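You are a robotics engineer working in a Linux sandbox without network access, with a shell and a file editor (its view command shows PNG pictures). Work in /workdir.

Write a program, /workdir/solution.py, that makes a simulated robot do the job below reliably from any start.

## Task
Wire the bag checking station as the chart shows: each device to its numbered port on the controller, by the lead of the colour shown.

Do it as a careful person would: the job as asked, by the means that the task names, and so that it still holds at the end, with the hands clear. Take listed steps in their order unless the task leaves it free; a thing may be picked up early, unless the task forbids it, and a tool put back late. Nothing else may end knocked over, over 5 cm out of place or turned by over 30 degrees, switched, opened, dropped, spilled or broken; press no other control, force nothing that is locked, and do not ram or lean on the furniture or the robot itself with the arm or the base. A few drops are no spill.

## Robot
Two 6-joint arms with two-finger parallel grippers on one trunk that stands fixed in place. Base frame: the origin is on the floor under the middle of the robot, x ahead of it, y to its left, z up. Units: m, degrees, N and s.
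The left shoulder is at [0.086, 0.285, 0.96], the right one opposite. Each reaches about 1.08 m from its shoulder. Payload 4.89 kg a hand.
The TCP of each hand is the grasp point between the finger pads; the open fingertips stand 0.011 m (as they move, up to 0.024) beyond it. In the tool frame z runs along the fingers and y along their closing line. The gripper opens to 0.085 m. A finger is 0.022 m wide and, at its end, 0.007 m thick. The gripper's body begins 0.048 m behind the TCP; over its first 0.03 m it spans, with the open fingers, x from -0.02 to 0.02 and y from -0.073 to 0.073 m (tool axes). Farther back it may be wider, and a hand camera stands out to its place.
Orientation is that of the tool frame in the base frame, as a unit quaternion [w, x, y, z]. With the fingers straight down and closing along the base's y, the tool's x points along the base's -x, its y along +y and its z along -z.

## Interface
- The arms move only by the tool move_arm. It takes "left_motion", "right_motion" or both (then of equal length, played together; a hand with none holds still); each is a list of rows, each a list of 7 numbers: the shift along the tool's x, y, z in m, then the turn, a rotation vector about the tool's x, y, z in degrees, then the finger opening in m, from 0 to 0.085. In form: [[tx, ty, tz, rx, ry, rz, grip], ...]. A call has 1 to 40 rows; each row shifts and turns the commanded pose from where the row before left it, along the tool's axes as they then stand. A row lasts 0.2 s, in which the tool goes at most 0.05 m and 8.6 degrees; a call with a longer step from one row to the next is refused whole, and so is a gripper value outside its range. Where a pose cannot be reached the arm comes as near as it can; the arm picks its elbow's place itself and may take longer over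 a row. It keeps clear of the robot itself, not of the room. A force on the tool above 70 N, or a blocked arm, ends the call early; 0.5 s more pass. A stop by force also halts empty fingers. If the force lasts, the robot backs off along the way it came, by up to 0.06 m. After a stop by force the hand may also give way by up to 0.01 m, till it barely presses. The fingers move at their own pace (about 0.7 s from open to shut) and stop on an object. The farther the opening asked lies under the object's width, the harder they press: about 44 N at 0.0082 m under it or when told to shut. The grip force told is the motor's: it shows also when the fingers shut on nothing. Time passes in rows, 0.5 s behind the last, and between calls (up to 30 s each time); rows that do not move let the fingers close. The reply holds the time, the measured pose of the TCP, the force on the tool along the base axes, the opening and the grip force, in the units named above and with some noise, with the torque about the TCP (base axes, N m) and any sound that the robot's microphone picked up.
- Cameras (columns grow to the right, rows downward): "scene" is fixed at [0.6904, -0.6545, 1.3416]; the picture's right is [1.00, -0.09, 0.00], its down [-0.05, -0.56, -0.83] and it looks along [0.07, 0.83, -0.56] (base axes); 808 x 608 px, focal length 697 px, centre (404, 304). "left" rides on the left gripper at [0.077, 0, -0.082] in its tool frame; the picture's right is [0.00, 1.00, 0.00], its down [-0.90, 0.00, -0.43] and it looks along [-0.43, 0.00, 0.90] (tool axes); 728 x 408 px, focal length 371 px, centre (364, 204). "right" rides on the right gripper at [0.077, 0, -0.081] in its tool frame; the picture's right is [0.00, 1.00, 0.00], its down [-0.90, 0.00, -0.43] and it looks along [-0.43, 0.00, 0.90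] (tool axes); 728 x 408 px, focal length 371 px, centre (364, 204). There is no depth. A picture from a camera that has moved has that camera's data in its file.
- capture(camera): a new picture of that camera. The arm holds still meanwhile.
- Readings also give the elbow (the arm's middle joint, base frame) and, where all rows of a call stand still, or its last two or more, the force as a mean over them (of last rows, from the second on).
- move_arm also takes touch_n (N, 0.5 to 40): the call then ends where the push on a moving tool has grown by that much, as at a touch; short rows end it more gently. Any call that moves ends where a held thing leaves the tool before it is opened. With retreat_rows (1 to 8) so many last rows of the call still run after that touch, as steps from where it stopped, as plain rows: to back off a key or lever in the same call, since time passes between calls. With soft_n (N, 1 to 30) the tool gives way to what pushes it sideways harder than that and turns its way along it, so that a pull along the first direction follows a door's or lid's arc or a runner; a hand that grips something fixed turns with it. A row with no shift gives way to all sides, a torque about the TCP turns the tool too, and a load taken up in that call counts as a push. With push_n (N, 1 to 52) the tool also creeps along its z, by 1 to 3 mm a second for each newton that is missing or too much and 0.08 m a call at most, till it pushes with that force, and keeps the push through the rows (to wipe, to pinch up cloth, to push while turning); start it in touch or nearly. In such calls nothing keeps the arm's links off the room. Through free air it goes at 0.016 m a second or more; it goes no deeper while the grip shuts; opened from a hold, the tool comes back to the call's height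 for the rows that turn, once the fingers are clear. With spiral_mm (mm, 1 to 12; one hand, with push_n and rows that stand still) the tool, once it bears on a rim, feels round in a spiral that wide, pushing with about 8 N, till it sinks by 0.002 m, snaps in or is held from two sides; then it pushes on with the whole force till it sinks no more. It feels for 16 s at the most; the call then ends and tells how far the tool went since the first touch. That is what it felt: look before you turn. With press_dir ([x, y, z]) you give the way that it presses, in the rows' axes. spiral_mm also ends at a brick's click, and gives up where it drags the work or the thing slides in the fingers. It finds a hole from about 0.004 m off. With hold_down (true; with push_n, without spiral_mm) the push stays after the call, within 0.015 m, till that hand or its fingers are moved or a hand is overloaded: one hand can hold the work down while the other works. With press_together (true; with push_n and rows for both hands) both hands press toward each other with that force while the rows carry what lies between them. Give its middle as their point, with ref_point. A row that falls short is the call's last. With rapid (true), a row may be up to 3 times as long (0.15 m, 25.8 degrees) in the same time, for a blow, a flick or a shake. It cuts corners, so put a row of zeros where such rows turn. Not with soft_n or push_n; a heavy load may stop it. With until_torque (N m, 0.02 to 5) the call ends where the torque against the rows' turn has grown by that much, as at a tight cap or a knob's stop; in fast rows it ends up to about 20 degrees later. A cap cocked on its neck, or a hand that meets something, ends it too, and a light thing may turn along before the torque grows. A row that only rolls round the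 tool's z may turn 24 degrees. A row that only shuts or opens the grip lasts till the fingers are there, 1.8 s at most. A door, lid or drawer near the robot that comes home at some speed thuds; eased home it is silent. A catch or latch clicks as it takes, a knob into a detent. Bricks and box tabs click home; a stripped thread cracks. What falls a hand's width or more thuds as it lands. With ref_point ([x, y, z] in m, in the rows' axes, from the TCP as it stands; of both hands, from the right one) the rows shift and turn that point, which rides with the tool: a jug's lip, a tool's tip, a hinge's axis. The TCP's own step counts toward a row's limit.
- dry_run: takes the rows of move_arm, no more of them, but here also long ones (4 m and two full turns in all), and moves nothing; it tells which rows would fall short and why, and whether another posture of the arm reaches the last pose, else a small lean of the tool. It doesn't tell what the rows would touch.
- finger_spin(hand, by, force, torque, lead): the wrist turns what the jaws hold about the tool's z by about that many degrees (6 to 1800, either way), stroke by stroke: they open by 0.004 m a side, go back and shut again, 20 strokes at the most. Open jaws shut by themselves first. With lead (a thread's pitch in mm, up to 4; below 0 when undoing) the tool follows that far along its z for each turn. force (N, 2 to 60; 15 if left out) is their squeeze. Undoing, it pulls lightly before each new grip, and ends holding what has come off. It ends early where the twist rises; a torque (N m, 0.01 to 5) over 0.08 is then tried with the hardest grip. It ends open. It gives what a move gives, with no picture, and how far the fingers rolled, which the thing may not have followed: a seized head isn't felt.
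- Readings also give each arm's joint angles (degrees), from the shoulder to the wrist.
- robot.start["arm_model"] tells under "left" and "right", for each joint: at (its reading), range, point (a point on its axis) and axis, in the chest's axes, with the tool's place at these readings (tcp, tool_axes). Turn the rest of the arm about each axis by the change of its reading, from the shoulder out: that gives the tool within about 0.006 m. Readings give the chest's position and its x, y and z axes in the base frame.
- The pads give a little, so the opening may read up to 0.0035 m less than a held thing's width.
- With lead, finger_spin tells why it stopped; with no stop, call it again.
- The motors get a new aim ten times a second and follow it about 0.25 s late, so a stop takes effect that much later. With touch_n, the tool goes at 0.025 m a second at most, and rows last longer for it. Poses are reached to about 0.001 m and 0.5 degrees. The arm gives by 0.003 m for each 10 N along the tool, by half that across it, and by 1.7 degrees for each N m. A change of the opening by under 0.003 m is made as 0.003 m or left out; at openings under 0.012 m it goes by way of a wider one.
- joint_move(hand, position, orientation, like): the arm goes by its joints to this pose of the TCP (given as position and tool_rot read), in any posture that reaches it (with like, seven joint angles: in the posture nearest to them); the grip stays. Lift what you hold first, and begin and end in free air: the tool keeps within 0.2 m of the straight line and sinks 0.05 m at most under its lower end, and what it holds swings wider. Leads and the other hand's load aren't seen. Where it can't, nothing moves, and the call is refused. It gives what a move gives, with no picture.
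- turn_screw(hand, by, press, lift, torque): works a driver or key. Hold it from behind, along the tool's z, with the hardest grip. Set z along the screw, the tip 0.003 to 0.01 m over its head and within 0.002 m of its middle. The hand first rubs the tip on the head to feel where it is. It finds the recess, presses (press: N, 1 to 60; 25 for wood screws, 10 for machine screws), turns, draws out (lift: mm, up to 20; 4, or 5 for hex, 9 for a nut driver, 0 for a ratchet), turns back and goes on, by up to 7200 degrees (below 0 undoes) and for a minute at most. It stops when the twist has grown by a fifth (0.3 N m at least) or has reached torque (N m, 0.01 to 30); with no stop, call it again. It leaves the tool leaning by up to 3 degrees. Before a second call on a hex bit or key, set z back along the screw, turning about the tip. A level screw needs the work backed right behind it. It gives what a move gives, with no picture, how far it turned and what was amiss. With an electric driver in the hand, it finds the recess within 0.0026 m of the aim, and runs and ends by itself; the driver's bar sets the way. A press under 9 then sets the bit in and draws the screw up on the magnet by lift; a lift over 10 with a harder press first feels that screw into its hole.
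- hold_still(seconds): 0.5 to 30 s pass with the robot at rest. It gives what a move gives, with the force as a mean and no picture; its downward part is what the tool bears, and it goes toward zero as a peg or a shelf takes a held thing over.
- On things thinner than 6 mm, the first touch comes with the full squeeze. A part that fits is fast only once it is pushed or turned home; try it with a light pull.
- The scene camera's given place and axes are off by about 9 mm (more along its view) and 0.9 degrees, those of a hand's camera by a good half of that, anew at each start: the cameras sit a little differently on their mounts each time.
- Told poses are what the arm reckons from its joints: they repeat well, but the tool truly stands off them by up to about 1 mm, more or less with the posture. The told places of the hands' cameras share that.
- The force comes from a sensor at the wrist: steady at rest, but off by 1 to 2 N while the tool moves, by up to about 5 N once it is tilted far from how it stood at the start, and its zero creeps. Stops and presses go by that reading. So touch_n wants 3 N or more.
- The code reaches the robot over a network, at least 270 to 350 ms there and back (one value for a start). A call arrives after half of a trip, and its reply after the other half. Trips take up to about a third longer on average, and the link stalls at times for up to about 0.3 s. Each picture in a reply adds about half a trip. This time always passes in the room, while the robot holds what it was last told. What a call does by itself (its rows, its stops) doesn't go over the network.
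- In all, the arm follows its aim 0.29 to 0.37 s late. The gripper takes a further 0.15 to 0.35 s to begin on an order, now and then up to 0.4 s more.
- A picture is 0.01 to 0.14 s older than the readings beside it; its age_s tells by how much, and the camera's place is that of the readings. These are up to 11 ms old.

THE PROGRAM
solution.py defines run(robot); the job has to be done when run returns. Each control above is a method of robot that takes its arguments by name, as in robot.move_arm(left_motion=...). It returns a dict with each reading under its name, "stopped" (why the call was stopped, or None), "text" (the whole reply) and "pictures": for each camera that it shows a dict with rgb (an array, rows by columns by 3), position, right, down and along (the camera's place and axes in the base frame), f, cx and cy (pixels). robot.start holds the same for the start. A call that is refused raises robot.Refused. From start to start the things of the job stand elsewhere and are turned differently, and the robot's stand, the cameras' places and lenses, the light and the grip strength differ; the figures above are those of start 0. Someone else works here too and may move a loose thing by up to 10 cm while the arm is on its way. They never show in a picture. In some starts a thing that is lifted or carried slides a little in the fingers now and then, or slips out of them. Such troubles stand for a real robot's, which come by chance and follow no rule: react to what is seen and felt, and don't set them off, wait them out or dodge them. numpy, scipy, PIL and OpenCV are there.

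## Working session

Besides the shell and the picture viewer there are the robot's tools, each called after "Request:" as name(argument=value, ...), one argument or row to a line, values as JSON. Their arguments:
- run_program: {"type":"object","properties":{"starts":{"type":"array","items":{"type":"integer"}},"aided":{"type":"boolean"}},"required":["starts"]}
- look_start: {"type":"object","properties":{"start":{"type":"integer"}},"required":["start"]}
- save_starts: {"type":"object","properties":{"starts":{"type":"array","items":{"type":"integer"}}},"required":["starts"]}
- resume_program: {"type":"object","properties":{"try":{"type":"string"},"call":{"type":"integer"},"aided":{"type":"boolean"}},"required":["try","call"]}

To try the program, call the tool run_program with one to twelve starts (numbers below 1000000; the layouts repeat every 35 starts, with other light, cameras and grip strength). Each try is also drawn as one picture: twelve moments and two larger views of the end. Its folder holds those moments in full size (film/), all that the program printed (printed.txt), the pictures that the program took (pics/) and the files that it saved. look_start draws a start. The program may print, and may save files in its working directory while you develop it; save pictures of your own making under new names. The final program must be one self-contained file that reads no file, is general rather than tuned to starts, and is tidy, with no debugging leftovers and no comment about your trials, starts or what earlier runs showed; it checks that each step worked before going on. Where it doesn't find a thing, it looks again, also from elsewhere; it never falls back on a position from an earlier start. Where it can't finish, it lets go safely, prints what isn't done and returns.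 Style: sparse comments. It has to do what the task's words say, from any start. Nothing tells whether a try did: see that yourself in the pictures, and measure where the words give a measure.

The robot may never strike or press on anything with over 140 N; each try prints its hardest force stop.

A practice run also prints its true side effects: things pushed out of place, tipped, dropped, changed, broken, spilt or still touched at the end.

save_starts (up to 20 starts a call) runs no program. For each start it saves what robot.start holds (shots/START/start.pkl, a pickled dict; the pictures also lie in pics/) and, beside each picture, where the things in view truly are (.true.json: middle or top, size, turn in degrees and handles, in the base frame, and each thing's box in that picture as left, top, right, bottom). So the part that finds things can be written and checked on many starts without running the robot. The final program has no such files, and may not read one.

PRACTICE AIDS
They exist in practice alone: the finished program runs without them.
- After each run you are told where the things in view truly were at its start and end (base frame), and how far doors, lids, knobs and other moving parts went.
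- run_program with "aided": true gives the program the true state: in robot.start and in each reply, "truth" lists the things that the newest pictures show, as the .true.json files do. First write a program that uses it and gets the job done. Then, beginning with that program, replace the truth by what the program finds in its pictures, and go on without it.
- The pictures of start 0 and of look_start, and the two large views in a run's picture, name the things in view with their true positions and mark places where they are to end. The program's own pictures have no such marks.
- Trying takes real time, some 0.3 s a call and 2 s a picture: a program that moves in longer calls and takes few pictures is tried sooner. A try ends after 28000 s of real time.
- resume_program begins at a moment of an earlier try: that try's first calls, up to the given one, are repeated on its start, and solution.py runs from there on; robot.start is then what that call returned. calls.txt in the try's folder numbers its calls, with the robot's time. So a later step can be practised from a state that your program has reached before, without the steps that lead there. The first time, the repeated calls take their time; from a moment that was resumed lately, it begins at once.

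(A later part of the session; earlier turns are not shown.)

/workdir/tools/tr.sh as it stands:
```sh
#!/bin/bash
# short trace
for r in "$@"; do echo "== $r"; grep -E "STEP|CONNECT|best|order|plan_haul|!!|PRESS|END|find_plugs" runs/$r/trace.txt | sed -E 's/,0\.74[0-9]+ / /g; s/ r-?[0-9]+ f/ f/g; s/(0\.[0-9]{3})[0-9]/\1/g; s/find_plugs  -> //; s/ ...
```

Request:
run_program(
  starts=[159,172,155,167,140,169,162,165,173,142,164,154],
)

```text
start 159: the program ran to its end; ended at 633 s after 292 calls; force stops 0; side effects: none; picture: runs/030_start159/film.png
truly, at the start (base frame, m): blue lead middle [0.829, 0.317, 0.743]; blue plug middle [0.807, 0.182, 0.747], turned -179.0 degrees; blue plug middle [0.855, 0.182, 0.747], turned -179.0 degrees; yellow lead middle [0.708, -0.06, 0.743]; yellow plug middle [0.649, 0.105, 0.747], turned 17.0 degrees; yellow plug middle [0.695, 0.091, 0.747], turned 19.0 degrees; red lead middle [0.824, 0.461, 0.744]; red plug middle [0.79, 0.309, 0.747], turned 161.0 degrees; red plug middle [0.836, 0.293, 0.747], turned 161.0 degrees; green lead middle [0.775, -0.022, 0.743]; green plug middle [0.748, 0.112, 0.747], turned 2.0 degrees; green plug middle [0.8, 0.113, 0.747], turned -1.0 degrees
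truly, at the end (base frame, m): blue lead middle [0.741, 0.303, 0.761]; blue plug middle [0.872, 0.235, 0.778], turned -90.0 degrees; blue plug middle [0.872, 0.365, 0.778], turned -90.0 degrees; yellow lead middle [0.739, -0.002, 0.759]; yellow plug middle [0.87, 0.185, 0.779], turned -90.0 degrees; red lead middle [0.742, 0.312, 0.756]; red plug middle [0.871, 0.135, 0.778], turned -91.0 degrees; green lead middle [0.741, 0.018, 0.758]; green plug middle [0.872, 0.084, 0.778], turned -87.0 degrees; green plug middle [0.872, -0.045, 0.778], turned -90.0 degrees; cracked wheel middle [0.771, -0.59, 0.824], turned -90.0 degrees

start 172: the program ran to its end; ended at 714 s after 367 calls; force stops 0; side effects: none; picture: runs/030_start172/film.png
truly, at the start (base frame, m): blue lead middle [0.755, 0.34, 0.743]; blue plug middle [0.719, 0.208, 0.747], turned 175.0 degrees; blue plug middle [0.767, 0.203, 0.747], turned 175.0 degrees; yellow lead middle [0.714, -0.049, 0.743]; yellow plug middle [0.644, 0.101, 0.747], turned 17.0 degrees; yellow plug middle [0.69, 0.115, 0.747], turned 17.0 degrees; red lead middle [0.91, 0.344, 0.813]; red plug middle [0.816, 0.266, 0.748], turned 146.0 degrees; red plug middle [0.857, 0.237, 0.747], turned 145.0 degrees; green lead middle [0.849, -0.104, 0.743]; green plug middle [0.805, 0.022, 0.747], turned 16.0 degrees; green plug middle [0.851, 0.035, 0.747], turned 16.0 degrees
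truly, at the end (base frame, m): blue lead middle [0.741, 0.302, 0.759]; blue plug middle [0.872, 0.235, 0.778], turned -90.0 degrees; blue plug middle [0.872, 0.365, 0.778], turned -90.0 degrees; yellow lead middle [0.74, -0.001, 0.755]; yellow plug middle [0.87, 0.185, 0.778], turned -89.0 degrees; yellow plug middle [0.87, -0.185, 0.778], turned -91.0 degrees; red lead middle [0.905, 0.256, 0.801]; red plug middle [0.871, 0.135, 0.777], turned -91.0 degrees; red plug middle [0.857, 0.233, 0.747], turned 155.0 degrees; green lead middle [0.742, 0.027, 0.76]; green plug middle [0.872, 0.085, 0.778], turned -90.0 degrees; green plug middle [0.872, -0.045, 0.778], turned -90.0 degrees; cracked wheel middle [0.771, -0.59, 0.824], turned -90.0 degrees
red lead: no way to take a plug was found
red lead: no way to take a plug was found
red lead: no way to take a plug was found
red lead: no way to take a plug was found
red lead: no way to take a plug was found
Not done: the red lead

start 155: the program ran to its end; ended at 807 s after 440 calls; force stops 0; side effects: none; picture: runs/030_start155/film.png
truly, at the start (base frame, m): blue lead middle [0.708, 0.307, 0.745]; blue plug middle [0.664, 0.188, 0.747], turned 179.0 degrees; blue plug middle [0.711, 0.161, 0.747], turned 176.0 degrees; yellow lead middle [0.753, -0.165, 0.743]; yellow plug middle [0.677, -0.018, 0.747], turned 18.0 degrees; yellow plug middle [0.72, -0.003, 0.747], turned 19.0 degrees; red lead middle [0.726, 0.376, 0.743]; red plug middle [0.792, 0.221, 0.747], turned -150.0 degrees; red plug middle [0.807, 0.24, 0.747], turned -159.0 degrees; green lead middle [0.768, -0.014, 0.744]; green plug middle [0.811, 0.122, 0.747], turned -27.0 degrees; green plug middle [0.85, 0.087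, 0.747], turned -24.0 degrees
truly, at the end (base frame, m): blue lead middle [0.758, 0.27, 0.756]; blue plug middle [0.873, 0.185, 0.778], turned -90.0 degrees; blue plug middle [0.872, 0.315, 0.778], turned -90.0 degrees; yellow lead middle [0.667, -0.126, 0.715]; yellow plug middle [0.576, -0.095, 0.499], turned 19.0 degrees; yellow plug middle [0.87, -0.234, 0.778], turned -94.0 degrees; red lead middle [0.779, 0.28, 0.759]; red plug middle [0.871, 0.085, 0.778], turned -91.0 degrees; red plug middle [0.87, 0.455, 0.778], turned -90.0 degrees; green lead middle [0.753, -0.055, 0.766]; green plug middle [0.872, 0.035, 0.778], turned -89.0 degrees; green plug middle [0.871, -0.095, 0.778], turned -88.0 degrees; cracked wheel middle [0.771, -0.64, 0.824], turned -90.0 degrees
yellow lead: no loose plug was seen
yellow lead: no loose plug was seen
yellow lead: no loose plug was seen
yellow lead: no loose plug was seen
yellow lead: no loose plug was seen
Not done: the yellow lead

start 167: the program ran to its end; ended at 622 s after 287 calls; force stops 0; side effects: none; picture: runs/030_start167/film.png
truly, at the start (base frame, m): blue lead middle [0.716, 0.302, 0.743]; blue plug middle [0.67, 0.173, 0.747], turned 170.0 degrees; blue plug middle [0.717, 0.165, 0.747], turned 170.0 degrees; yellow lead middle [0.608, -0.147, 0.738]; yellow plug middle [0.645, 0.015, 0.747], turned -23.0 degrees; yellow plug middle [0.689, -0.004, 0.747], turned -23.0 degrees; red lead middle [0.815, 0.342, 0.743]; red plug middle [0.817, 0.177, 0.747], turned -171.0 degrees; red plug middle [0.864, 0.185, 0.747], turned -171.0 degrees; green lead middle [0.849, -0.02, 0.743]; green plug middle [0.811, 0.11, 0.747], turned 10.0 degrees; green plug middle [0.859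, 0.118, 0.747], turned 10.0 degrees
truly, at the end (base frame, m): blue lead middle [0.742, 0.259, 0.759]; blue plug middle [0.872, 0.185, 0.777], turned -90.0 degrees; blue plug middle [0.872, 0.315, 0.778], turned -90.0 degrees; yellow lead middle [0.738, -0.046, 0.759]; yellow plug middle [0.871, 0.135, 0.778], turned -90.0 degrees; yellow plug middle [0.87, -0.235, 0.778], turned -91.0 degrees; red lead middle [0.739, 0.269, 0.758]; red plug middle [0.87, 0.085, 0.778], turned -91.0 degrees; red plug middle [0.871, 0.455, 0.778], turned -89.0 degrees; green lead middle [0.741, -0.03, 0.756]; green plug middle [0.872, 0.035, 0.778], turned -90.0 degrees; green plug middle [0.871, -0.095, 0.778], turned -90.0 degrees

start 140: the program ran to its end; ended at 665 s after 320 calls; force stops 0; side effects: none; picture: runs/030_start140/film.png
truly, at the start (base frame, m): blue lead middle [0.76, 0.264, 0.743]; blue plug middle [0.68, 0.153, 0.747], turned 154.0 degrees; blue plug middle [0.723, 0.132, 0.747], turned 154.0 degrees; yellow lead middle [0.667, -0.148, 0.743]; yellow plug middle [0.681, 0.017, 0.747], turned -11.0 degrees; yellow plug middle [0.696, 0.01, 0.747], turned -3.0 degrees; red lead middle [0.846, 0.398, 0.743]; red plug middle [0.8, 0.25, 0.747], turned 155.0 degrees; red plug middle [0.843, 0.23, 0.747], turned 155.0 degrees; green lead middle [0.743, -0.09, 0.744]; green plug middle [0.823, 0.031, 0.747], turned -38.0 degrees; green plug middle [0.842, -0.011, 0.747], turned -34.0 degrees
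truly, at the end (base frame, m): blue lead middle [0.741, 0.254, 0.761]; blue plug middle [0.871, 0.185, 0.778], turned -90.0 degrees; blue plug middle [0.872, 0.315, 0.778], turned -90.0 degrees; yellow lead middle [0.74, -0.052, 0.756]; yellow plug middle [0.87, 0.135, 0.778], turned -89.0 degrees; yellow plug middle [0.87, -0.235, 0.778], turned -90.0 degrees; red lead middle [0.737, 0.27, 0.756]; red plug middle [0.869, 0.086, 0.778], turned -91.0 degrees; green lead middle [0.741, -0.023, 0.759]; green plug middle [0.872, 0.035, 0.778], turned -90.0 degrees; green plug middle [0.871, -0.095, 0.778], turned -90.0 degrees
yellow lead: there is no room to take the plug
yellow lead: there is no room to take the plug

start 169: the program ran to its end; ended at 1032 s after 465 calls; force stops 0; side effects: none; picture: runs/030_start169/film.png
truly, at the start (base frame, m): blue lead middle [0.746, 0.319, 0.743]; blue plug middle [0.67, 0.205, 0.747], turned 156.0 degrees; blue plug middle [0.714, 0.186, 0.747], turned 156.0 degrees; yellow lead middle [0.752, -0.107, 0.743]; yellow plug middle [0.675, 0.044, 0.747], turned 26.0 degrees; yellow plug middle [0.719, 0.047, 0.747], turned 13.0 degrees; red lead middle [0.84, 0.395, 0.744]; red plug middle [0.821, 0.238, 0.747], turned 171.0 degrees; red plug middle [0.868, 0.231, 0.747], turned 171.0 degrees; green lead middle [0.807, -0.147, 0.744]; green plug middle [0.792, -0.015, 0.747], turned -7.0 degrees; green plug middle [0.829, -0.01, 0.747], turned 2.0 degrees
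truly, at the end (base frame, m): blue lead middle [0.741, 0.251, 0.756]; blue plug middle [0.871, 0.185, 0.778], turned -91.0 degrees; blue plug middle [0.872, 0.315, 0.778], turned -90.0 degrees; yellow lead middle [0.774, -0.06, 0.762]; yellow plug middle [0.87, 0.135, 0.779], turned -89.0 degrees; yellow plug middle [0.869, -0.233, 0.778], turned -95.0 degrees; red lead middle [0.772, 0.269, 0.764]; red plug middle [0.87, 0.085, 0.778], turned 90.0 degrees; red plug middle [0.871, 0.455, 0.778], turned 91.0 degrees; green lead middle [0.783, -0.071, 0.76]; green plug middle [0.872, 0.035, 0.778], turned -90.0 degrees; green plug middle [0.872, -0.095, 0.778], turned -90.0 degrees

start 162: the program ran to its end; ended at 533 s after 249 calls; force stops 0; side effects: none; picture: runs/030_start162/film.png
truly, at the start (base frame, m): blue lead middle [0.673, 0.271, 0.743]; blue plug middle [0.655, 0.136, 0.747], turned -177.0 degrees; blue plug middle [0.703, 0.138, 0.747], turned -177.0 degrees; yellow lead middle [0.654, -0.119, 0.744]; yellow plug middle [0.633, 0.044, 0.747], turned 0.0 degrees; yellow plug middle [0.678, 0.044, 0.747], turned -5.0 degrees; red lead middle [0.857, 0.33, 0.743]; red plug middle [0.819, 0.181, 0.747], turned 157.0 degrees; red plug middle [0.863, 0.162, 0.747], turned 157.0 degrees; green lead middle [0.71, -0.115, 0.743]; green plug middle [0.768, 0.007, 0.747], turned -33.0 degrees; green plug middle [0.807, -0.017, 0.747], turned -35.0 degrees
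truly, at the end (base frame, m): blue lead middle [0.74, 0.253, 0.761]; blue plug middle [0.871, 0.185, 0.778], turned -90.0 degrees; blue plug middle [0.872, 0.315, 0.778], turned -90.0 degrees; yellow lead middle [0.739, -0.049, 0.758]; yellow plug middle [0.87, 0.135, 0.778], turned -89.0 degrees; yellow plug middle [0.87, -0.235, 0.778], turned -91.0 degrees; red lead middle [0.741, 0.264, 0.755]; red plug middle [0.871, 0.085, 0.778], turned -91.0 degrees; red plug middle [0.871, 0.455, 0.778], turned -90.0 degrees; green lead middle [0.742, -0.041, 0.759]; green plug middle [0.872, 0.035, 0.778], turned -90.0 degrees; green plug middle [0.872, -0.095, 0.778], turned -90.0 degrees

start 165: the program ran to its end; ended at 631 s after 292 calls; force stops 0; side effects: none; picture: runs/030_start165/film.png
truly, at the start (base frame, m): blue lead middle [0.67, 0.307, 0.743]; blue plug middle [0.684, 0.171, 0.747], turned -164.0 degrees; blue plug middle [0.731, 0.184, 0.747], turned -164.0 degrees; yellow lead middle [0.636, -0.086, 0.743]; yellow plug middle [0.649, 0.079, 0.747], turned -13.0 degrees; yellow plug middle [0.695, 0.068, 0.747], turned -13.0 degrees; red lead middle [0.847, 0.33, 0.743]; red plug middle [0.787, 0.19, 0.747], turned 145.0 degrees; red plug middle [0.827, 0.163, 0.747], turned 145.0 degrees; green lead middle [0.748, -0.067, 0.743]; green plug middle [0.773, 0.067, 0.747], turned -21.0 degrees; green plug middle [0.818, 0.05, 0.747], turned -21.0 degrees
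truly, at the end (base frame, m): blue lead middle [0.742, 0.256, 0.759]; blue plug middle [0.872, 0.185, 0.778], turned -90.0 degrees; blue plug middle [0.872, 0.315, 0.778], turned -90.0 degrees; yellow lead middle [0.739, -0.051, 0.76]; yellow plug middle [0.871, 0.135, 0.778], turned -89.0 degrees; yellow plug middle [0.87, -0.235, 0.778], turned -90.0 degrees; red lead middle [0.745, 0.261, 0.758]; red plug middle [0.87, 0.085, 0.778], turned -91.0 degrees; red plug middle [0.871, 0.455, 0.778], turned -90.0 degrees; green lead middle [0.742, -0.031, 0.758]; green plug middle [0.872, 0.035, 0.778], turned -90.0 degrees; green plug middle [0.872, -0.095, 0.778], turned -90.0 degrees; cracked wheel middle [0.771, -0.64, 0.824], turned -90.0 degrees
blue lead: a move was stopped: stopped in row 3 (left hand): the held thing left the tool; the commanded pose is now the measured one

start 173: the program ran to its end; ended at 640 s after 317 calls; force stops 0; side effects: none; picture: runs/030_start173/film.png
truly, at the start (base frame, m): blue lead middle [0.736, 0.297, 0.743]; blue plug middle [0.702, 0.164, 0.747], turned 176.0 degrees; blue plug middle [0.75, 0.161, 0.747], turned 176.0 degrees; yellow lead middle [0.645, -0.075, 0.743]; yellow plug middle [0.673, 0.087, 0.747], turned -18.0 degrees; yellow plug middle [0.719, 0.072, 0.747], turned -18.0 degrees; red lead middle [0.816, 0.401, 0.743]; red plug middle [0.817, 0.236, 0.747], turned -171.0 degrees; red plug middle [0.864, 0.243, 0.747], turned -171.0 degrees; green lead middle [0.758, 0.031, 0.743]; green plug middle [0.81, 0.157, 0.747], turned -32.0 degrees; green plug middle [0.85, 0.132, 0.747], turned -32.0 degrees
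truly, at the end (base frame, m): blue lead middle [0.742, 0.263, 0.759]; blue plug middle [0.872, 0.185, 0.778], turned -90.0 degrees; blue plug middle [0.872, 0.315, 0.778], turned -90.0 degrees; yellow lead middle [0.741, -0.052, 0.76]; yellow plug middle [0.871, 0.135, 0.778], turned -91.0 degrees; yellow plug middle [0.87, -0.235, 0.778], turned 85.0 degrees; red lead middle [0.739, 0.266, 0.758]; red plug middle [0.871, 0.085, 0.778], turned -91.0 degrees; red plug middle [0.87, 0.455, 0.778], turned -89.0 degrees; green lead middle [0.742, -0.031, 0.757]; green plug middle [0.872, 0.035, 0.778], turned -90.0 degrees; green plug middle [0.872, -0.095, 0.778], turned -90.0 degrees
blue lead: a move was stopped: stopped in row 5 (left hand): the held thing left the tool; the commanded pose is now the measured one

start 142: the program ran to its end; ended at 791 s after 381 calls; force stops 0; side effects: none; picture: runs/030_start142/film.png
truly, at the start (base frame, m): blue lead middle [0.605, 0.404, 0.741]; blue plug middle [0.658, 0.278, 0.747], turned -147.0 degrees; blue plug middle [0.698, 0.304, 0.747], turned -147.0 degrees; yellow lead middle [0.772, -0.052, 0.744]; yellow plug middle [0.672, 0.079, 0.747], turned 21.0 degrees; yellow plug middle [0.715, 0.102, 0.747], turned 25.0 degrees; red lead middle [0.824, 0.344, 0.743]; red plug middle [0.795, 0.182, 0.747], turned 178.0 degrees; red plug middle [0.843, 0.18, 0.747], turned 178.0 degrees; green lead middle [0.749, -0.097, 0.744]; green plug middle [0.782, 0.031, 0.747], turned -25.0 degrees; green plug middle [0.84, 0.012, 0.747], turned -36.0 degrees
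truly, at the end (base frame, m): blue lead middle [0.742, 0.31, 0.76]; blue plug middle [0.872, 0.235, 0.778], turned -90.0 degrees; blue plug middle [0.872, 0.365, 0.778], turned -90.0 degrees; yellow lead middle [0.785, 0.012, 0.777]; yellow plug middle [0.871, 0.185, 0.778], turned -89.0 degrees; yellow plug middle [0.87, -0.184, 0.778], turned -94.0 degrees; red lead middle [0.74, 0.318, 0.756]; red plug middle [0.87, 0.135, 0.778], turned -90.0 degrees; green lead middle [0.75, -0.001, 0.758]; green plug middle [0.872, 0.085, 0.778], turned -89.0 degrees; green plug middle [0.873, -0.045, 0.778], turned -90.0 degrees; cracked wheel middle [0.771, -0.59, 0.824], turned -90.0 degrees
green lead: the fingers came down on something
green lead: there is no room to take the plug
green lead: there is no room to take the plug
green lead: a move was stopped: stopped in row 6 (right hand): the force on the tool changed by as much as was asked; the commanded pose now lies on the row's line, as far along as the tool got

start 164: the program ran to its end; ended at 520 s after 247 calls; force stops 0; side effects: none; picture: runs/030_start164/film.png
truly, at the start (base frame, m): blue lead middle [0.635, 0.313, 0.743]; blue plug middle [0.645, 0.177, 0.747], turned -171.0 degrees; blue plug middle [0.69, 0.188, 0.747], turned -161.0 degrees; yellow lead middle [0.586, -0.078, 0.712]; yellow plug middle [0.628, 0.075, 0.747], turned 157.0 degrees; yellow plug middle [0.671, 0.05, 0.747], turned -33.0 degrees; red lead middle [0.732, 0.318, 0.743]; red plug middle [0.77, 0.158, 0.747], turned -157.0 degrees; red plug middle [0.816, 0.175, 0.747], turned -157.0 degrees; green lead middle [0.839, -0.06, 0.743]; green plug middle [0.77, 0.049, 0.747], turned 35.0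 degrees; green plug middle [0.809, 0.077, 0.747], turned 35.0 degrees
truly, at the end (base frame, m): blue lead middle [0.741, 0.253, 0.76]; blue plug middle [0.872, 0.185, 0.778], turned -90.0 degrees; blue plug middle [0.873, 0.315, 0.778], turned -90.0 degrees; yellow lead middle [0.741, -0.052, 0.759]; yellow plug middle [0.871, 0.135, 0.778], turned -90.0 degrees; yellow plug middle [0.871, -0.235, 0.778], turned -82.0 degrees; red lead middle [0.74, 0.271, 0.757]; red plug middle [0.87, 0.085, 0.778], turned -91.0 degrees; green lead middle [0.753, -0.038, 0.76]; green plug middle [0.872, -0.095, 0.778], turned -90.0 degrees; green plug middle [0.873, 0.035, 0.778], turned -90.0 degrees; cracked wheel middle [0.771, -0.64, 0.824], turned -90.0 degrees

start 154: the program ran to its end; ended at 736 s after 316 calls; force stops 0; side effects: none; picture: runs/030_start154/film.png
truly, at the start (base frame, m): blue lead middle [0.74, 0.445, 0.743]; blue plug middle [0.661, 0.334, 0.747], turned 155.0 degrees; blue plug middle [0.704, 0.313, 0.747], turned 155.0 degrees; yellow lead middle [0.772, -0.046, 0.743]; yellow plug middle [0.68, 0.094, 0.747], turned 28.0 degrees; yellow plug middle [0.712, 0.102, 0.747], turned 25.0 degrees; red lead middle [0.83, 0.463, 0.743]; red plug middle [0.763, 0.312, 0.747], turned 164.0 degrees; red plug middle [0.81, 0.299, 0.747], turned 164.0 degrees; green lead middle [0.826, -0.031, 0.744]; green plug middle [0.818, 0.105, 0.747], turned -2.0 degrees; green plug middle [0.861, 0.102, 0.747], turned -7.0 degrees
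truly, at the end (base frame, m): blue lead middle [0.748, 0.351, 0.761]; blue plug middle [0.871, 0.285, 0.778], turned -90.0 degrees; blue plug middle [0.872, 0.415, 0.778], turned -90.0 degrees; yellow lead middle [0.783, 0.038, 0.768]; yellow plug middle [0.871, 0.235, 0.778], turned -90.0 degrees; yellow plug middle [0.87, -0.134, 0.778], turned -92.0 degrees; red lead middle [0.788, 0.398, 0.764]; red plug middle [0.871, 0.185, 0.778], turned 90.0 degrees; red plug middle [0.87, 0.555, 0.779], turned -90.0 degrees; green lead middle [0.797, 0.035, 0.764]; green plug middle [0.872, 0.005, 0.778], turned 90.0 degrees; green plug middle [0.872, 0.135, 0.778], turned 91.0 degrees; cracked wheel middle [0.771, -0.54, 0.824], turned -90.0 degrees
```

```bash
cd /workdir && tools/tr.sh 030_start172 | head -24; tools/tr.sh 030_start155 | head -40; python tools/t_steps.py 030_start172:0:110 030_start155:0:200
```

```text
== 030_start172
 43 b(0.718,0.210 h-95 p0 f0.89) b(0.766,0.206 h-95 p3 f0.88) 
 43 y(0.690,0.114 h106 p-0 f0.95) y(0.644,0.100 h107 p-3 f0.95) 
 43 r(0.815,0.267 h-125 p4 f0.95) r(0.855,0.237 h-127 p3 f0.95) 
 43 g(0.806,0.019 h106 p2 f0.96) g(0.853,0.032 h106 p1 f0.96) 
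 43 None 
 43 order -> yellow red blue green 
 49 y(0.690,0.114 h106 p-1 f0.94) y(0.644,0.100 h107 p-3 f0.92) 
 49 CONNECT right y(0.690,0.114 h106 p-1 f0.94) P(-0.186,0.777)
 71 y(0.674,-0.037 h75 p-1 f0.93) 
 71 CONNECT left y(0.674,-0.037 h75 p-1 f0.93) P(0.185,0.776)
 93 r(0.855,0.237 h-126 p0 f0.95) r(0.815,0.267 h-126 p5 f0.94) 
 93 None 
 93 L(G(0.816,0.267 h54 t0 w0.023 c9) swing44 draw0 -> r(0.800,0.252 h-81 p0 f0.00)) 
107 r(0.855,0.238 h-127 p1 f0.96) r(0.800,0.251 h-112 p4 f0.95) 
107 None 
107 CONNECT left r(0.800,0.251 h-112 p4 f0.95) P(0.135,0.776)
127 r(0.856,0.233 h-118 p2 f0.79) 
127 None 
127 plan_haul -> None 
127 !! step no way to take a plug was found
133 b(0.718,0.210 h-94 p-2 f0.92) b(0.766,0.206 h-95 p-0 f0.92) 
133 CONNECT left b(0.766,0.206 h-95 p-0 f0.92) P(0.366,0.777)
154 b(0.717,0.230 h-62 p9 f0.90) 
== 030_start155
 43 b(0.663,0.190 h-91 p5 f0.92) b(0.711,0.163 h-94 p1 f0.90) 
 43 y(0.677,-0.017 h109 p-4 f0.94) y(0.721,-0.002 h109 p-5 f0.91) 
 43 r(0.791,0.222 h-59 p-2 f0.94) r(0.806,0.241 h-69 p0 f0.93) 
 43 g(0.850,0.086 h65 p-1 f0.96) g(0.810,0.121 h61 p-5 f0.91) 
 43 D(s0.020 G(0.838,0.053 h62 t30 w0.016 c0) swing-15 draw0.07 -> g(0.808,0.030 h51 p0 f0.00)) 
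 43 order -> green yellow red blue 
 49 g(0.850,0.086 h65 p-2 f0.96) g(0.810,0.121 h61 p-5 f0.93) 
 49 D(s0.020 G(0.838,0.053 h61 t30 w0.016 c0) swing-15 draw0.07 -> g(0.808,0.029 h51 p0 f0.00)) 
 63 g(0.821,0.045 h66 p0 f0.91) g(0.799,0.088 h62 p-3 f0.91) 
 63 CONNECT right g(0.821,0.045 h66 p0 f0.91) P(-0.094,0.777)
 84 g(0.776,0.032 h53 p3 f0.89) 
 84 CONNECT right g(0.776,0.032 h53 p3 f0.89) P(0.034,0.776)
105 y(0.686,0.028 h109 p-0 f0.97) y(0.594,-0.055 h102 p-3 f0.91) 
105 CONNECT right y(0.686,0.028 h109 p-0 f0.97) P(-0.235,0.777)
128 
128 plan_haul -> H(G(0.626,-0.207 h13 t0 w0.016 c0) shift[0.17, 0.172, 0.0] up0.16) 
142 
142 plan_haul -> None 
148 
148 plan_haul -> None 
154 
154 plan_haul -> None 
154 !! step no loose plug was seen
161 r(0.791,0.222 h-61 p1 f0.93) r(0.806,0.241 h-69 p0 f0.93) 
161 D(s0.020 G(0.792,0.284 h-65 t0 w0.016 c0) swing0 draw0.07 -> r(0.784,0.307 h-69 p0 f0.00)) 
175 r(0.788,0.304 h-82 p1 f0.93) r(0.789,0.226 h-61 p0 f0.93) 
175 CONNECT left r(0.788,0.304 h-82 p1 f0.93) P(0.456,0.777)
197 r(0.787,0.235 h-60 p2 f0.92) 
197 CONNECT left r(0.787,0.235 h-60 p2 f0.92) P(0.085,0.776)
218 b(0.661,0.151 h-101 p4 f0.91) b(0.711,0.164 h-95 p3 f0.81) 
218 L(G(0.711,0.156 h85 t0 w0.025 c30) swing3 draw0 -> b(0.711,0.119 h-92 p0 f0.00)) 
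232 b(0.654,0.145 h-89 p4 f0.95) b(0.710,0.119 h-93 p5 f0.85) 
232 CONNECT left b(0.710,0.119 h-93 p5 f0.85) P(0.316,0.777)
253 b(0.654,0.172 h-111 p-0 f0.88) 
253 CONNECT left b(0.654,0.172 h-111 p-0 f0.88) P(0.185,0.777)
293 
293 plan_haul -> None 
299 
299 plan_haul -> None 
```

View /workdir/view/a.png

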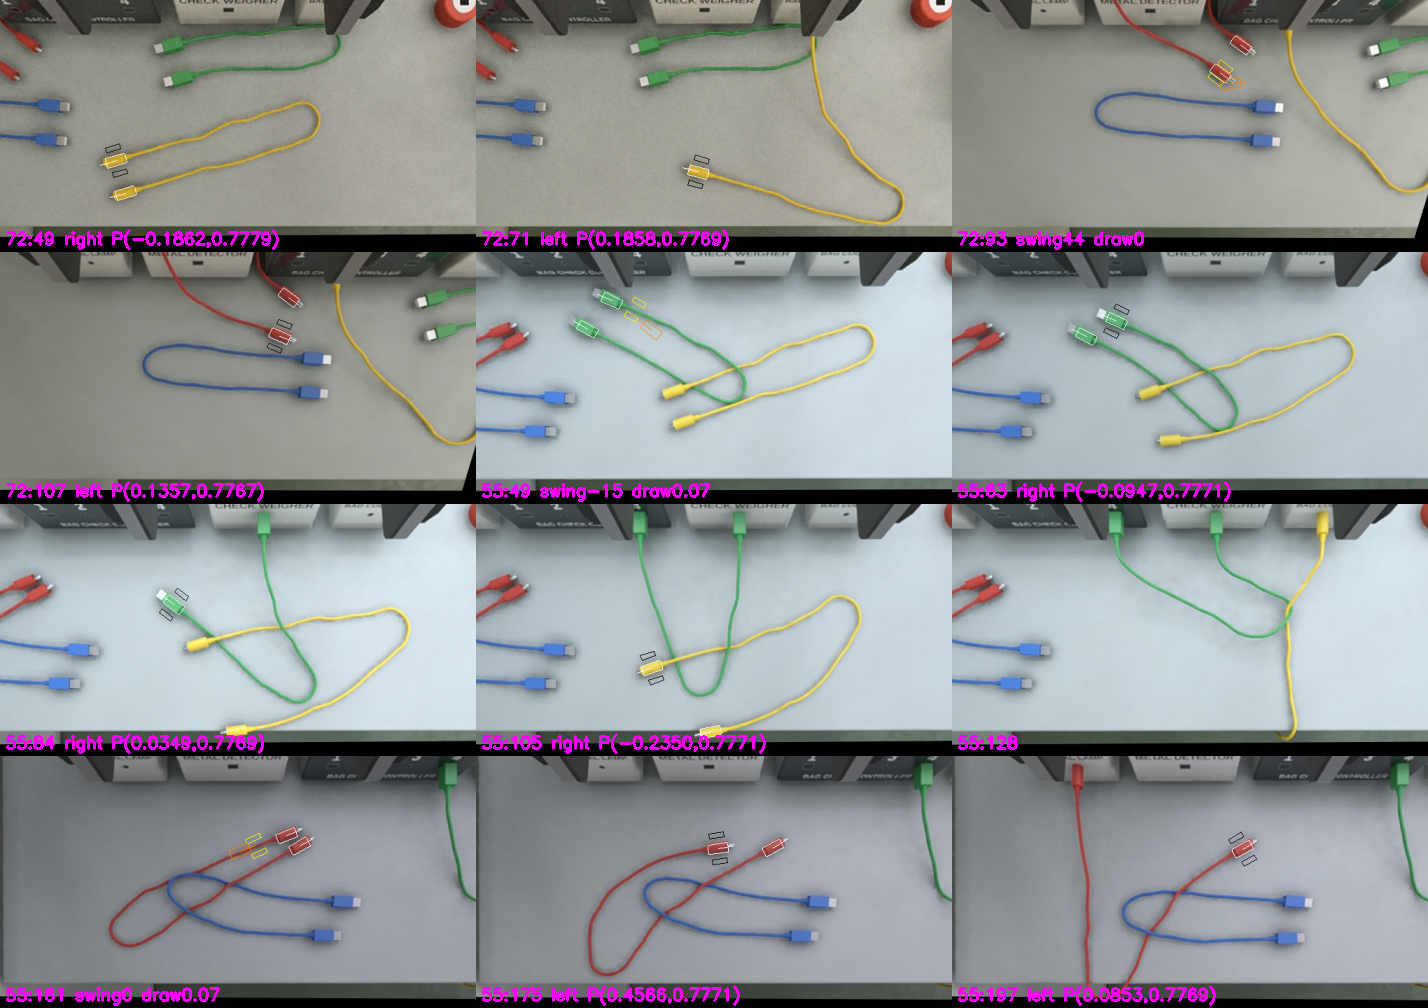

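```bash
cd /workdir && cat dev/e12.py tools/mkst.py tools/t_plan.py tools/t_haul.py; for r in 026_start74 026_start99 026_start102; do tools/tr.sh $r | head -32 | tail -24 | cut -c1-110; done
```

```text
def run(robot):
    job = restore(robot, '12456'); lead = job.leads[2]
    pickle.dump((job.arms.mounts, {h: (b.front.point, b.front.heading, b.table) for h, b in job.benches.items()}, [(p.place, p.shape, p.on_controller) for p in job.ports]), open('state.pkl', 'wb'))
    for _ in range(6):
        if not lead.open_ports or not job.attempt(job.step, lead): break
    job.finish()
import pickle,numpy as np,sys
d='/workdir/runs/'+sys.argv[1]
M,B,P=pickle.load(open(d+'/state.pkl','rb'))
l=lambda x: x.tolist() if isinstance(x,(np.ndarray,np.generic)) else x
s=({h:l(m) for h,m in M.items()},{h:[l(x) for x in b] for h,b in B.items()},[[l(x) for x in p] for p in P])
log=pickle.load(open(d+'/log.pkl','rb'))
open('/workdir/dev/st.py','w').write('\nSTATE='+repr(s)+'\nARM='+repr({k:log[0][2][k] for k in ('arm_model','chest position','chest axes')})+'''
_L=Linkage.__init__
Linkage.__init__=lambda s,st,h:_L(s,ARM,h)
def restore(robot, seated=''):
    job = Job(robot); A = job.arms
    M, B, P = STATE
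    A.mounts.update({h: np.array(m) for h, m in M.items()}); job.ports += [Port(np.array(p[0]), *p[1:]) for p in P]
    job.benches = {h: Bench(Front(np.array(b[0]), b[1]), b[2], job.ports, job.linkages[h]) for h, b in B.items()}
    p = job.ports
    job.leads = [Lead('blue', 1, [p[2], p[1]], 'left'), Lead('yellow', 2, [p[3], p[7]], 'right'), Lead('red', 3, [p[4], p[0]], 'left'), Lead('green', 4, [p[5], p[6]], 'right')]
    for lead in job.leads:
        for port in lead.ports:
            if str(p.index(port)) in seated: port.seated = lead.colour; port.used = True
    for h in HANDS: A.openings[h] = 0.0 if A.reading[h + '_gripper_force'] > 10 else min(0.085, A.width(h))
    return job
''')
# t_plan.py run:call:colour[:seated port digits[:which plug]]
exec(open('/workdir/tools/load.py').read())
ims=[];PORTS={'red':(4,0),'blue':(2,1),'yellow':(3,7),'green':(5,6)}
for a in sys.argv[1:]:
    run,n,col,*rest=a.split(':');R=Run(run).setup();vs=R.before(int(n),3);vs=[vs[1],vs[0],vs[2]];h=vs[0].hand;b=R.benches[h];t0=time.time()
    for c,ks in PORTS.items():
        for k in ks:
            if rest and str(k) in rest[0]: R.ports[k].seated=c
    lead=Lead(col,1,[R.ports[k] for k in PORTS[col]],h)
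    im=top(vs[0])
    P=sorted(find_plugs(vs,col,SH[col],b.table,b.front,[b.seat(p,col) for p in lead.ports if p.seated]),key=lambda p:b.front.gap(p.place));p=P[int(rest[1]) if len(rest)>1 else 0]
    dplug(im,p,(255,255,255));g=plan_grasp(b,vs,p,.006)
    if g: dgrasp(im,g,(0,0,0))
    M=Remedies(b,vs,lead,p);cv2.polylines(im,[px(M.cord)],False,(0,255,255),1)
    D=M.best([b]);t1=time.time()-t0
    print(a,'grasp',g and g.crowding,'drag %.2f lift %.2f'%(min([c for c,_ in M.drags()],default=9),min([c for c,_ in M.lifts()],default=9)),D and (type(D).__name__,round(D.pinches[0].heading),D.pinches[0].tilt,round(D.pinches[0].crowding),round(float(D.swing))),round(t1,1))
    if D: dgrasp(im,D.pinches[0],(255,255,0));dplug(im,D.landed(),(255,128,0));cv2.polylines(im,[px([w[0]+w[1][:,2]*.024 for w in D.way(D.pinches[0].pose())])],False,(255,128,0),1)
    ims+=[label(crop(im,h)[:330],a[9:])]
mont(ims,2,'/workdir/view/a.png')
exec(open('/workdir/tools/load.py').read())
ims=[];PORTS={'red':(4,0),'blue':(2,1),'yellow':(3,7),'green':(5,6)}
for a in sys.argv[1:]:
    run,n,col,*rest=a.split(':');R=Run(run).setup();vs=R.before(int(n),3);vs=[vs[1],vs[0],vs[2]];h=vs[0].hand;b=R.benches[h];t0=time.time()
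    for c,ks in PORTS.items():
        for k in ks:
            if rest and str(k) in rest[0]: R.ports[k].seated=c
    lead=Lead(col,1,[R.ports[k] for k in PORTS[col]],h);im=top(vs[0])
    print(a,[p.pose[:4] for p in find_plugs(vs,col,SH[col],b.table,b.front,[b.seat(p,col) for p in lead.ports if p.seated])])
    D=plan_haul(b,vs,lead);print(D and (D.shift,D.swing,D.height,D.pinches[0]),time.time()-t0)
    if D: dgrasp(im,D.pinches[0],(255,255,0));cv2.polylines(im,[px([w[0]+w[1][:,2]*.024 for w in D.way(D.pinches[0].pose())])],False,(255,128,0),1)
    ims+=[label(crop(im,h)[:330],a[9:])]
mont(ims,2,'/workdir/view/a.png')
 63 CONNECT right g(0.764,-0.032 h62 p1 f0.87) P(0.033,0.777)
 84 g(0.848,-0.040 h2 p-3 f0.93) 
 84 CONNECT right g(0.848,-0.040 h2 p-3 f0.93) P(-0.094,0.777)
106 r(0.823,0.118 h-94 p-5 f0.90) r(0.776,0.125 h-96 p-5 f0.89) 
106 D(s0.280 G(0.851,0.408 h-15 t30 w0.016 c0) swing30 draw0.05 -> r(0.801,0.163 h-64 p0 f0.00)) 
120 r(0.763,0.161 h-62 p-8 f0.90) r(0.802,0.165 h-61 p-8 f0.88) 
120 CONNECT left r(0.802,0.165 h-61 p-8 f0.88) P(0.453,0.777)
140 r(0.754,0.189 h-57 p-5 f0.89) 
140 CONNECT left r(0.754,0.189 h-57 p-5 f0.89) P(0.083,0.777)
160 b(0.667,0.173 h-95 p10 f0.88) b(0.715,0.169 h-95 p-4 f0.67) 
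160 L(G(0.714,0.156 h-95 t15 w0.025 c170) swing-5 draw0 -> b(0.700,0.124 h-99 p0 f0.00)) 
174 b(0.665,0.171 h-90 p13 f0.86) b(0.700,0.125 h-102 p4 f0.83) 
174 CONNECT left b(0.700,0.125 h-102 p4 f0.83) P(0.313,0.777)
194 b(0.664,0.172 h-79 p2 f0.89) 
194 CONNECT left b(0.664,0.172 h-79 p2 f0.89) P(0.183,0.777)
215 y(0.619,0.047 h68 p0 f0.93) y(0.681,0.003 h57 p-1 f0.87) 
215 L(G(0.677,-0.004 h57 t0 w0.023 c154) swing12 draw0 -> y(0.681,0.078 h69 p0 f0.00)) 
229 y(0.709,0.057 h50 p-5 f0.92) 
229 CONNECT left y(0.709,0.057 h50 p-5 f0.92) P(0.133,0.777)
252 y(0.888,0.154 h1 p0 f0.54) 
252 D(s0.140 G(0.743,0.094 h30 t0 w0.016 c0) swing-30 draw0.07 -> y(0.819,0.163 h-9 p0 f0.00)) 
258 !! drag a move was stopped: stopped in row 9 (right hand): the force on the tool changed by as much as was
272 PRESS_HOME left b(0.870,0.183,0.777 h0 p0 f0.00) P(0.183,0.777)
320 y(0.776,0.208 h65 p-14 f0.85) 
 63 CONNECT right g(0.779,-0.060 h50 p1 f0.89) P(0.034,0.777)
 84 g(0.877,-0.023 h45 p-3 f0.93) 
 84 D(s0.020 G(0.855,-0.051 h43 t30 w0.016 c0) swing-30 draw0.05 -> g(0.830,-0.040 h16 p0 f0.00)) 
 98 g(0.843,-0.050 h14 p-2 f0.96) 
 98 CONNECT right g(0.843,-0.050 h14 p-2 f0.96) P(-0.094,0.777)
119 r(0.867,0.230 h-99 p-0 f0.94) r(0.820,0.237 h-99 p1 f0.92) 
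119 D(s0.300 G(0.820,0.514 h21 t30 w0.016 c0) swing30 draw0.07 -> r(0.821,0.283 h-49 p0 f0.00)) 
133 r(0.821,0.299 h-59 p0 f0.93) r(0.768,0.279 h-63 p-1 f0.91) 
133 CONNECT left r(0.821,0.299 h-59 p0 f0.93) P(0.455,0.777)
153 r(0.771,0.280 h-57 p0 f0.90) 
153 L(G(0.772,0.280 h-57 t0 w0.023 c20) swing16 draw0 -> r(0.801,0.250 h-41 p0 f0.00)) 
167 r(0.802,0.249 h-40 p-4 f0.94) 
167 CONNECT left r(0.802,0.249 h-40 p-4 f0.94) P(0.084,0.777)
188 b(0.716,0.191 h-114 p3 f0.86) b(0.670,0.206 h-113 p5 f0.60) 
188 CONNECT left b(0.716,0.191 h-114 p3 f0.86) P(0.314,0.777)
209 b(0.681,0.222 h-90 p-0 f0.76) 
209 D(s0.020 G(0.681,0.267 h-89 t0 w0.016 c0) swing-30 draw0.05 -> b(0.706,0.266 h-120 p0 f0.00)) 
223 b(0.722,0.254 h-92 p6 f0.86) 
223 CONNECT left b(0.722,0.254 h-92 p6 f0.86) P(0.184,0.777)
245 y(0.671,0.050 h103 p-1 f0.96) y(0.719,0.049 h106 p1 f0.84) 
245 L(G(0.720,0.049 h-74 t0 w0.023 c12) swing9 draw0 -> y(0.659,0.124 h115 p0 f0.00)) 
259 y(0.634,0.045 h110 p-2 f0.97) y(0.660,0.124 h116 p-3 f0.95) 
259 CONNECT right y(0.660,0.124 h116 p-3 f0.95) P(-0.235,0.777)
280 
 63 CONNECT right g(0.769,-0.007 h54 p2 f0.92) P(0.084,0.776)
 84 g(0.844,-0.027 h-2 p-4 f0.88) 
 84 CONNECT right g(0.844,-0.027 h-2 p-4 f0.88) P(-0.044,0.777)
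106 r(0.814,0.265 h-124 p2 f0.90) r(0.855,0.236 h-125 p0 f0.89) 
106 L(G(0.859,0.241 h55 t45 w0.023 c54) swing25 draw0 -> r(0.795,0.146 h-100 p0 f0.00)) 
120 r(0.803,0.198 h-104 p1 f0.89) r(0.816,0.262 h-118 p2 f0.59) 
120 L(G(0.816,0.261 h62 t45 w0.023 c310) swing-6 draw0 -> r(0.741,0.142 h-124 p0 f0.00)) 
134 r(0.729,0.156 h-152 p-2 f0.85) r(0.705,0.093,0.751 h-127 p9 f0.71) 
134 D(s0.060 G(0.800,0.203 h59 t0 w0.016 c0) swing90 draw0.12 -> r(0.663,0.257 h-60 p0 f0.00)) 
148 r(0.689,0.284 h-13 p4 f0.84) r(0.709,0.091,0.750 h-129 p11 f0.76) 
148 D(s0.020 G(0.736,0.125 h53 t0 w0.016 c0) swing30 draw0.07 -> r(0.719,0.160,0.750 h-99 p0 f0.00)) 
162 r(0.730,0.161 h-75 p-5 f0.94) r(0.689,0.283,0.750 h-17 p4 f0.89) 
162 CONNECT left r(0.689,0.283,0.750 h-17 p4 f0.89) P(0.504,0.776)
164 !! pick there is no room to take the plug
171 r(0.730,0.161 h-75 p-5 f0.92) r(0.689,0.283 h-17 p1 f0.81) 
171 CONNECT left r(0.689,0.283 h-17 p1 f0.81) P(0.504,0.776)
173 !! pick there is no room to take the plug
180 r(0.730,0.161 h-76 p-5 f0.96) r(0.689,0.283,0.750 h-17 p5 f0.89) 
180 CONNECT left r(0.730,0.161 h-76 p-5 f0.96) P(0.134,0.776)
202 r(0.689,0.282 h-13 p3 f0.82) 
202 D(s0.020 G(0.646,0.294 h-21 t0 w0.016 c0) swing-60 draw0.07 -> r(0.671,0.350 h-73 p0 f0.00)) 
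216 b(0.755,0.209 h-103 p2 f0.88) b(0.686,0.222 h-106 p3 f0.55) 
216 CONNECT left b(0.755,0.209 h-103 p2 f0.88) P(0.364,0.776)
218 !! pick there is no room to take the plug
```

```bash
cd /workdir && for r in 026_start102 026_start99 026_start74; do echo == $r; grep -E "STEP|find_plugs|CONNECT|END" runs/$r/trace.txt | awk '$1>215' | cut -c1-120 | grep -v STEP | head -14; done; sed -n '/^122\|^12[0-9]/p' runs/030_start155/trace.txt | cut -c1-150; python tools/t_steps.py 026_start102:250:330 026_start99:255:290 026_start74:225:255
```

```text
== 026_start102
216   find_plugs  -> b(0.7554,0.2090,0.7467 h-103 p2 r3 f0.88) b(0.6868,0.2221,0.7468 h-106 p3 r2 f0.55) 
216 CONNECT left b(0.7554,0.2090,0.7467 h-103 p2 r3 f0.88) P(0.3648,0.7765)
225   find_plugs  -> b(0.7554,0.2089,0.7468 h-104 p4 r3 f0.93) b(0.6868,0.2221,0.7468 h-106 p3 r2 f0.56) 
225 CONNECT left b(0.7554,0.2089,0.7468 h-104 p4 r3 f0.93) P(0.3648,0.7765)
234   find_plugs  -> b(0.7554,0.2087,0.7467 h-104 p4 r3 f0.89) b(0.6868,0.2219,0.7468 h-106 p5 r2 f0.57) 
248   find_plugs  -> b(0.6904,0.2363,0.7467 h-92 p3 r2 f0.88) b(0.7576,0.2559,0.7467 h-85 p1 r4 f0.87) 
248 CONNECT left b(0.7576,0.2559,0.7467 h-85 p1 r4 f0.87) P(0.3648,0.7765)
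268   find_plugs  -> b(0.6910,0.2454,0.7468 h-70 p3 r2 f0.93) 
268 CONNECT left b(0.6910,0.2454,0.7468 h-70 p3 r2 f0.93) P(0.2345,0.7767)
288   find_plugs  ->  
294   find_plugs  ->  
300   find_plugs  ->  
307   find_plugs  -> y(0.6908,0.1153,0.7466 h105 p-5 r0 f0.94) y(0.6456,0.1017,0.7467 h107 p-2 r0 f0.92) 
307 CONNECT right y(0.6908,0.1153,0.7466 h105 p-5 r0 f0.94) P(-0.1848,0.7776)
== 026_start99
223   find_plugs  -> b(0.7228,0.2542,0.7468 h-92 p6 r4 f0.86) 
223 CONNECT left b(0.7228,0.2542,0.7468 h-92 p6 r4 f0.86) P(0.1845,0.7771)
245   find_plugs  -> y(0.6710,0.0505,0.7464 h103 p-1 r0 f0.96) y(0.7198,0.0491,0.7464 h106 p1 r-0 f0.84) 
259   find_plugs  -> y(0.6345,0.0453,0.7464 h110 p-2 r0 f0.97) y(0.6603,0.1246,0.7463 h116 p-3 r-0 f0.95) 
259 CONNECT right y(0.6603,0.1246,0.7463 h116 p-3 r-0 f0.95) P(-0.2353,0.7775)
280   find_plugs  ->  
286   find_plugs  ->  
292   find_plugs  -> y(0.8966,-0.2438,0.7464 h182 p-3 r-0 f0.37) 
319   find_plugs  ->  
325   find_plugs  ->  
331   find_plugs  -> y(0.8800,-0.2462,0.7464 h-166 p-1 r-0 f0.27) 
358   find_plugs  ->  
364   find_plugs  ->  
370   find_plugs  -> y(0.8797,-0.2462,0.7464 h-165 p-1 r-0 f0.25) 
== 026_start74
229   find_plugs  -> y(0.7093,0.0572,0.7468 h50 p-5 r-0 f0.92) 
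229 CONNECT left y(0.7093,0.0572,0.7468 h50 p-5 r-0 f0.92) P(0.1335,0.7771)
252   find_plugs  -> y(0.8889,0.1541,0.7468 h1 p0 r0 f0.54) 
320   find_plugs  -> y(0.7769,0.2087,0.7469 h65 p-14 r-0 f0.85) 
334   find_plugs  -> y(0.7707,0.2307,0.7469 h61 p-9 r-0 f0.89) 
334 CONNECT left y(0.7707,0.2307,0.7469 h61 p-9 r-0 f0.89) P(0.1335,0.7776)
345   find_plugs  -> y(0.7710,0.2307,0.7468 h61 p-9 r-0 f0.91) 
345 CONNECT left y(0.7710,0.2307,0.7468 h61 p-9 r-0 f0.91) P(0.1335,0.7776)
356   find_plugs  -> y(0.7709,0.2306,0.7469 h61 p-9 r-0 f0.89) 
370   find_plugs  -> y(0.7779,0.2295,0.7468 h61 p-11 r-0 f0.89) 
384   find_plugs  -> y(0.7834,0.2352,0.7468 h55 p-9 r0 f0.88) 
384 CONNECT left y(0.7834,0.2352,0.7468 h55 p-9 r0 f0.88) P(0.1335,0.7776)
406   find_plugs  ->  
412   find_plugs  ->  
120   play 36 [ 0.8615 -0.2348  0.7983] [-19.2, -0.8, -4.2] snap 
121   grip right 0.0261 -> None (0.0262, 0.0)
122 STEP yellow
128   find_plugs  ->  
128   plan_haul  -> H(G(0.626,-0.207 h13 t0 w0.016 c0) shift[0.17, 0.1724, 0.0] up0.16) 
128   plan_haul  -> H(G(0.626,-0.207 h13 t0 w0.016 c0) shift[0.17, 0.1724, 0.0] up0.16) 
```

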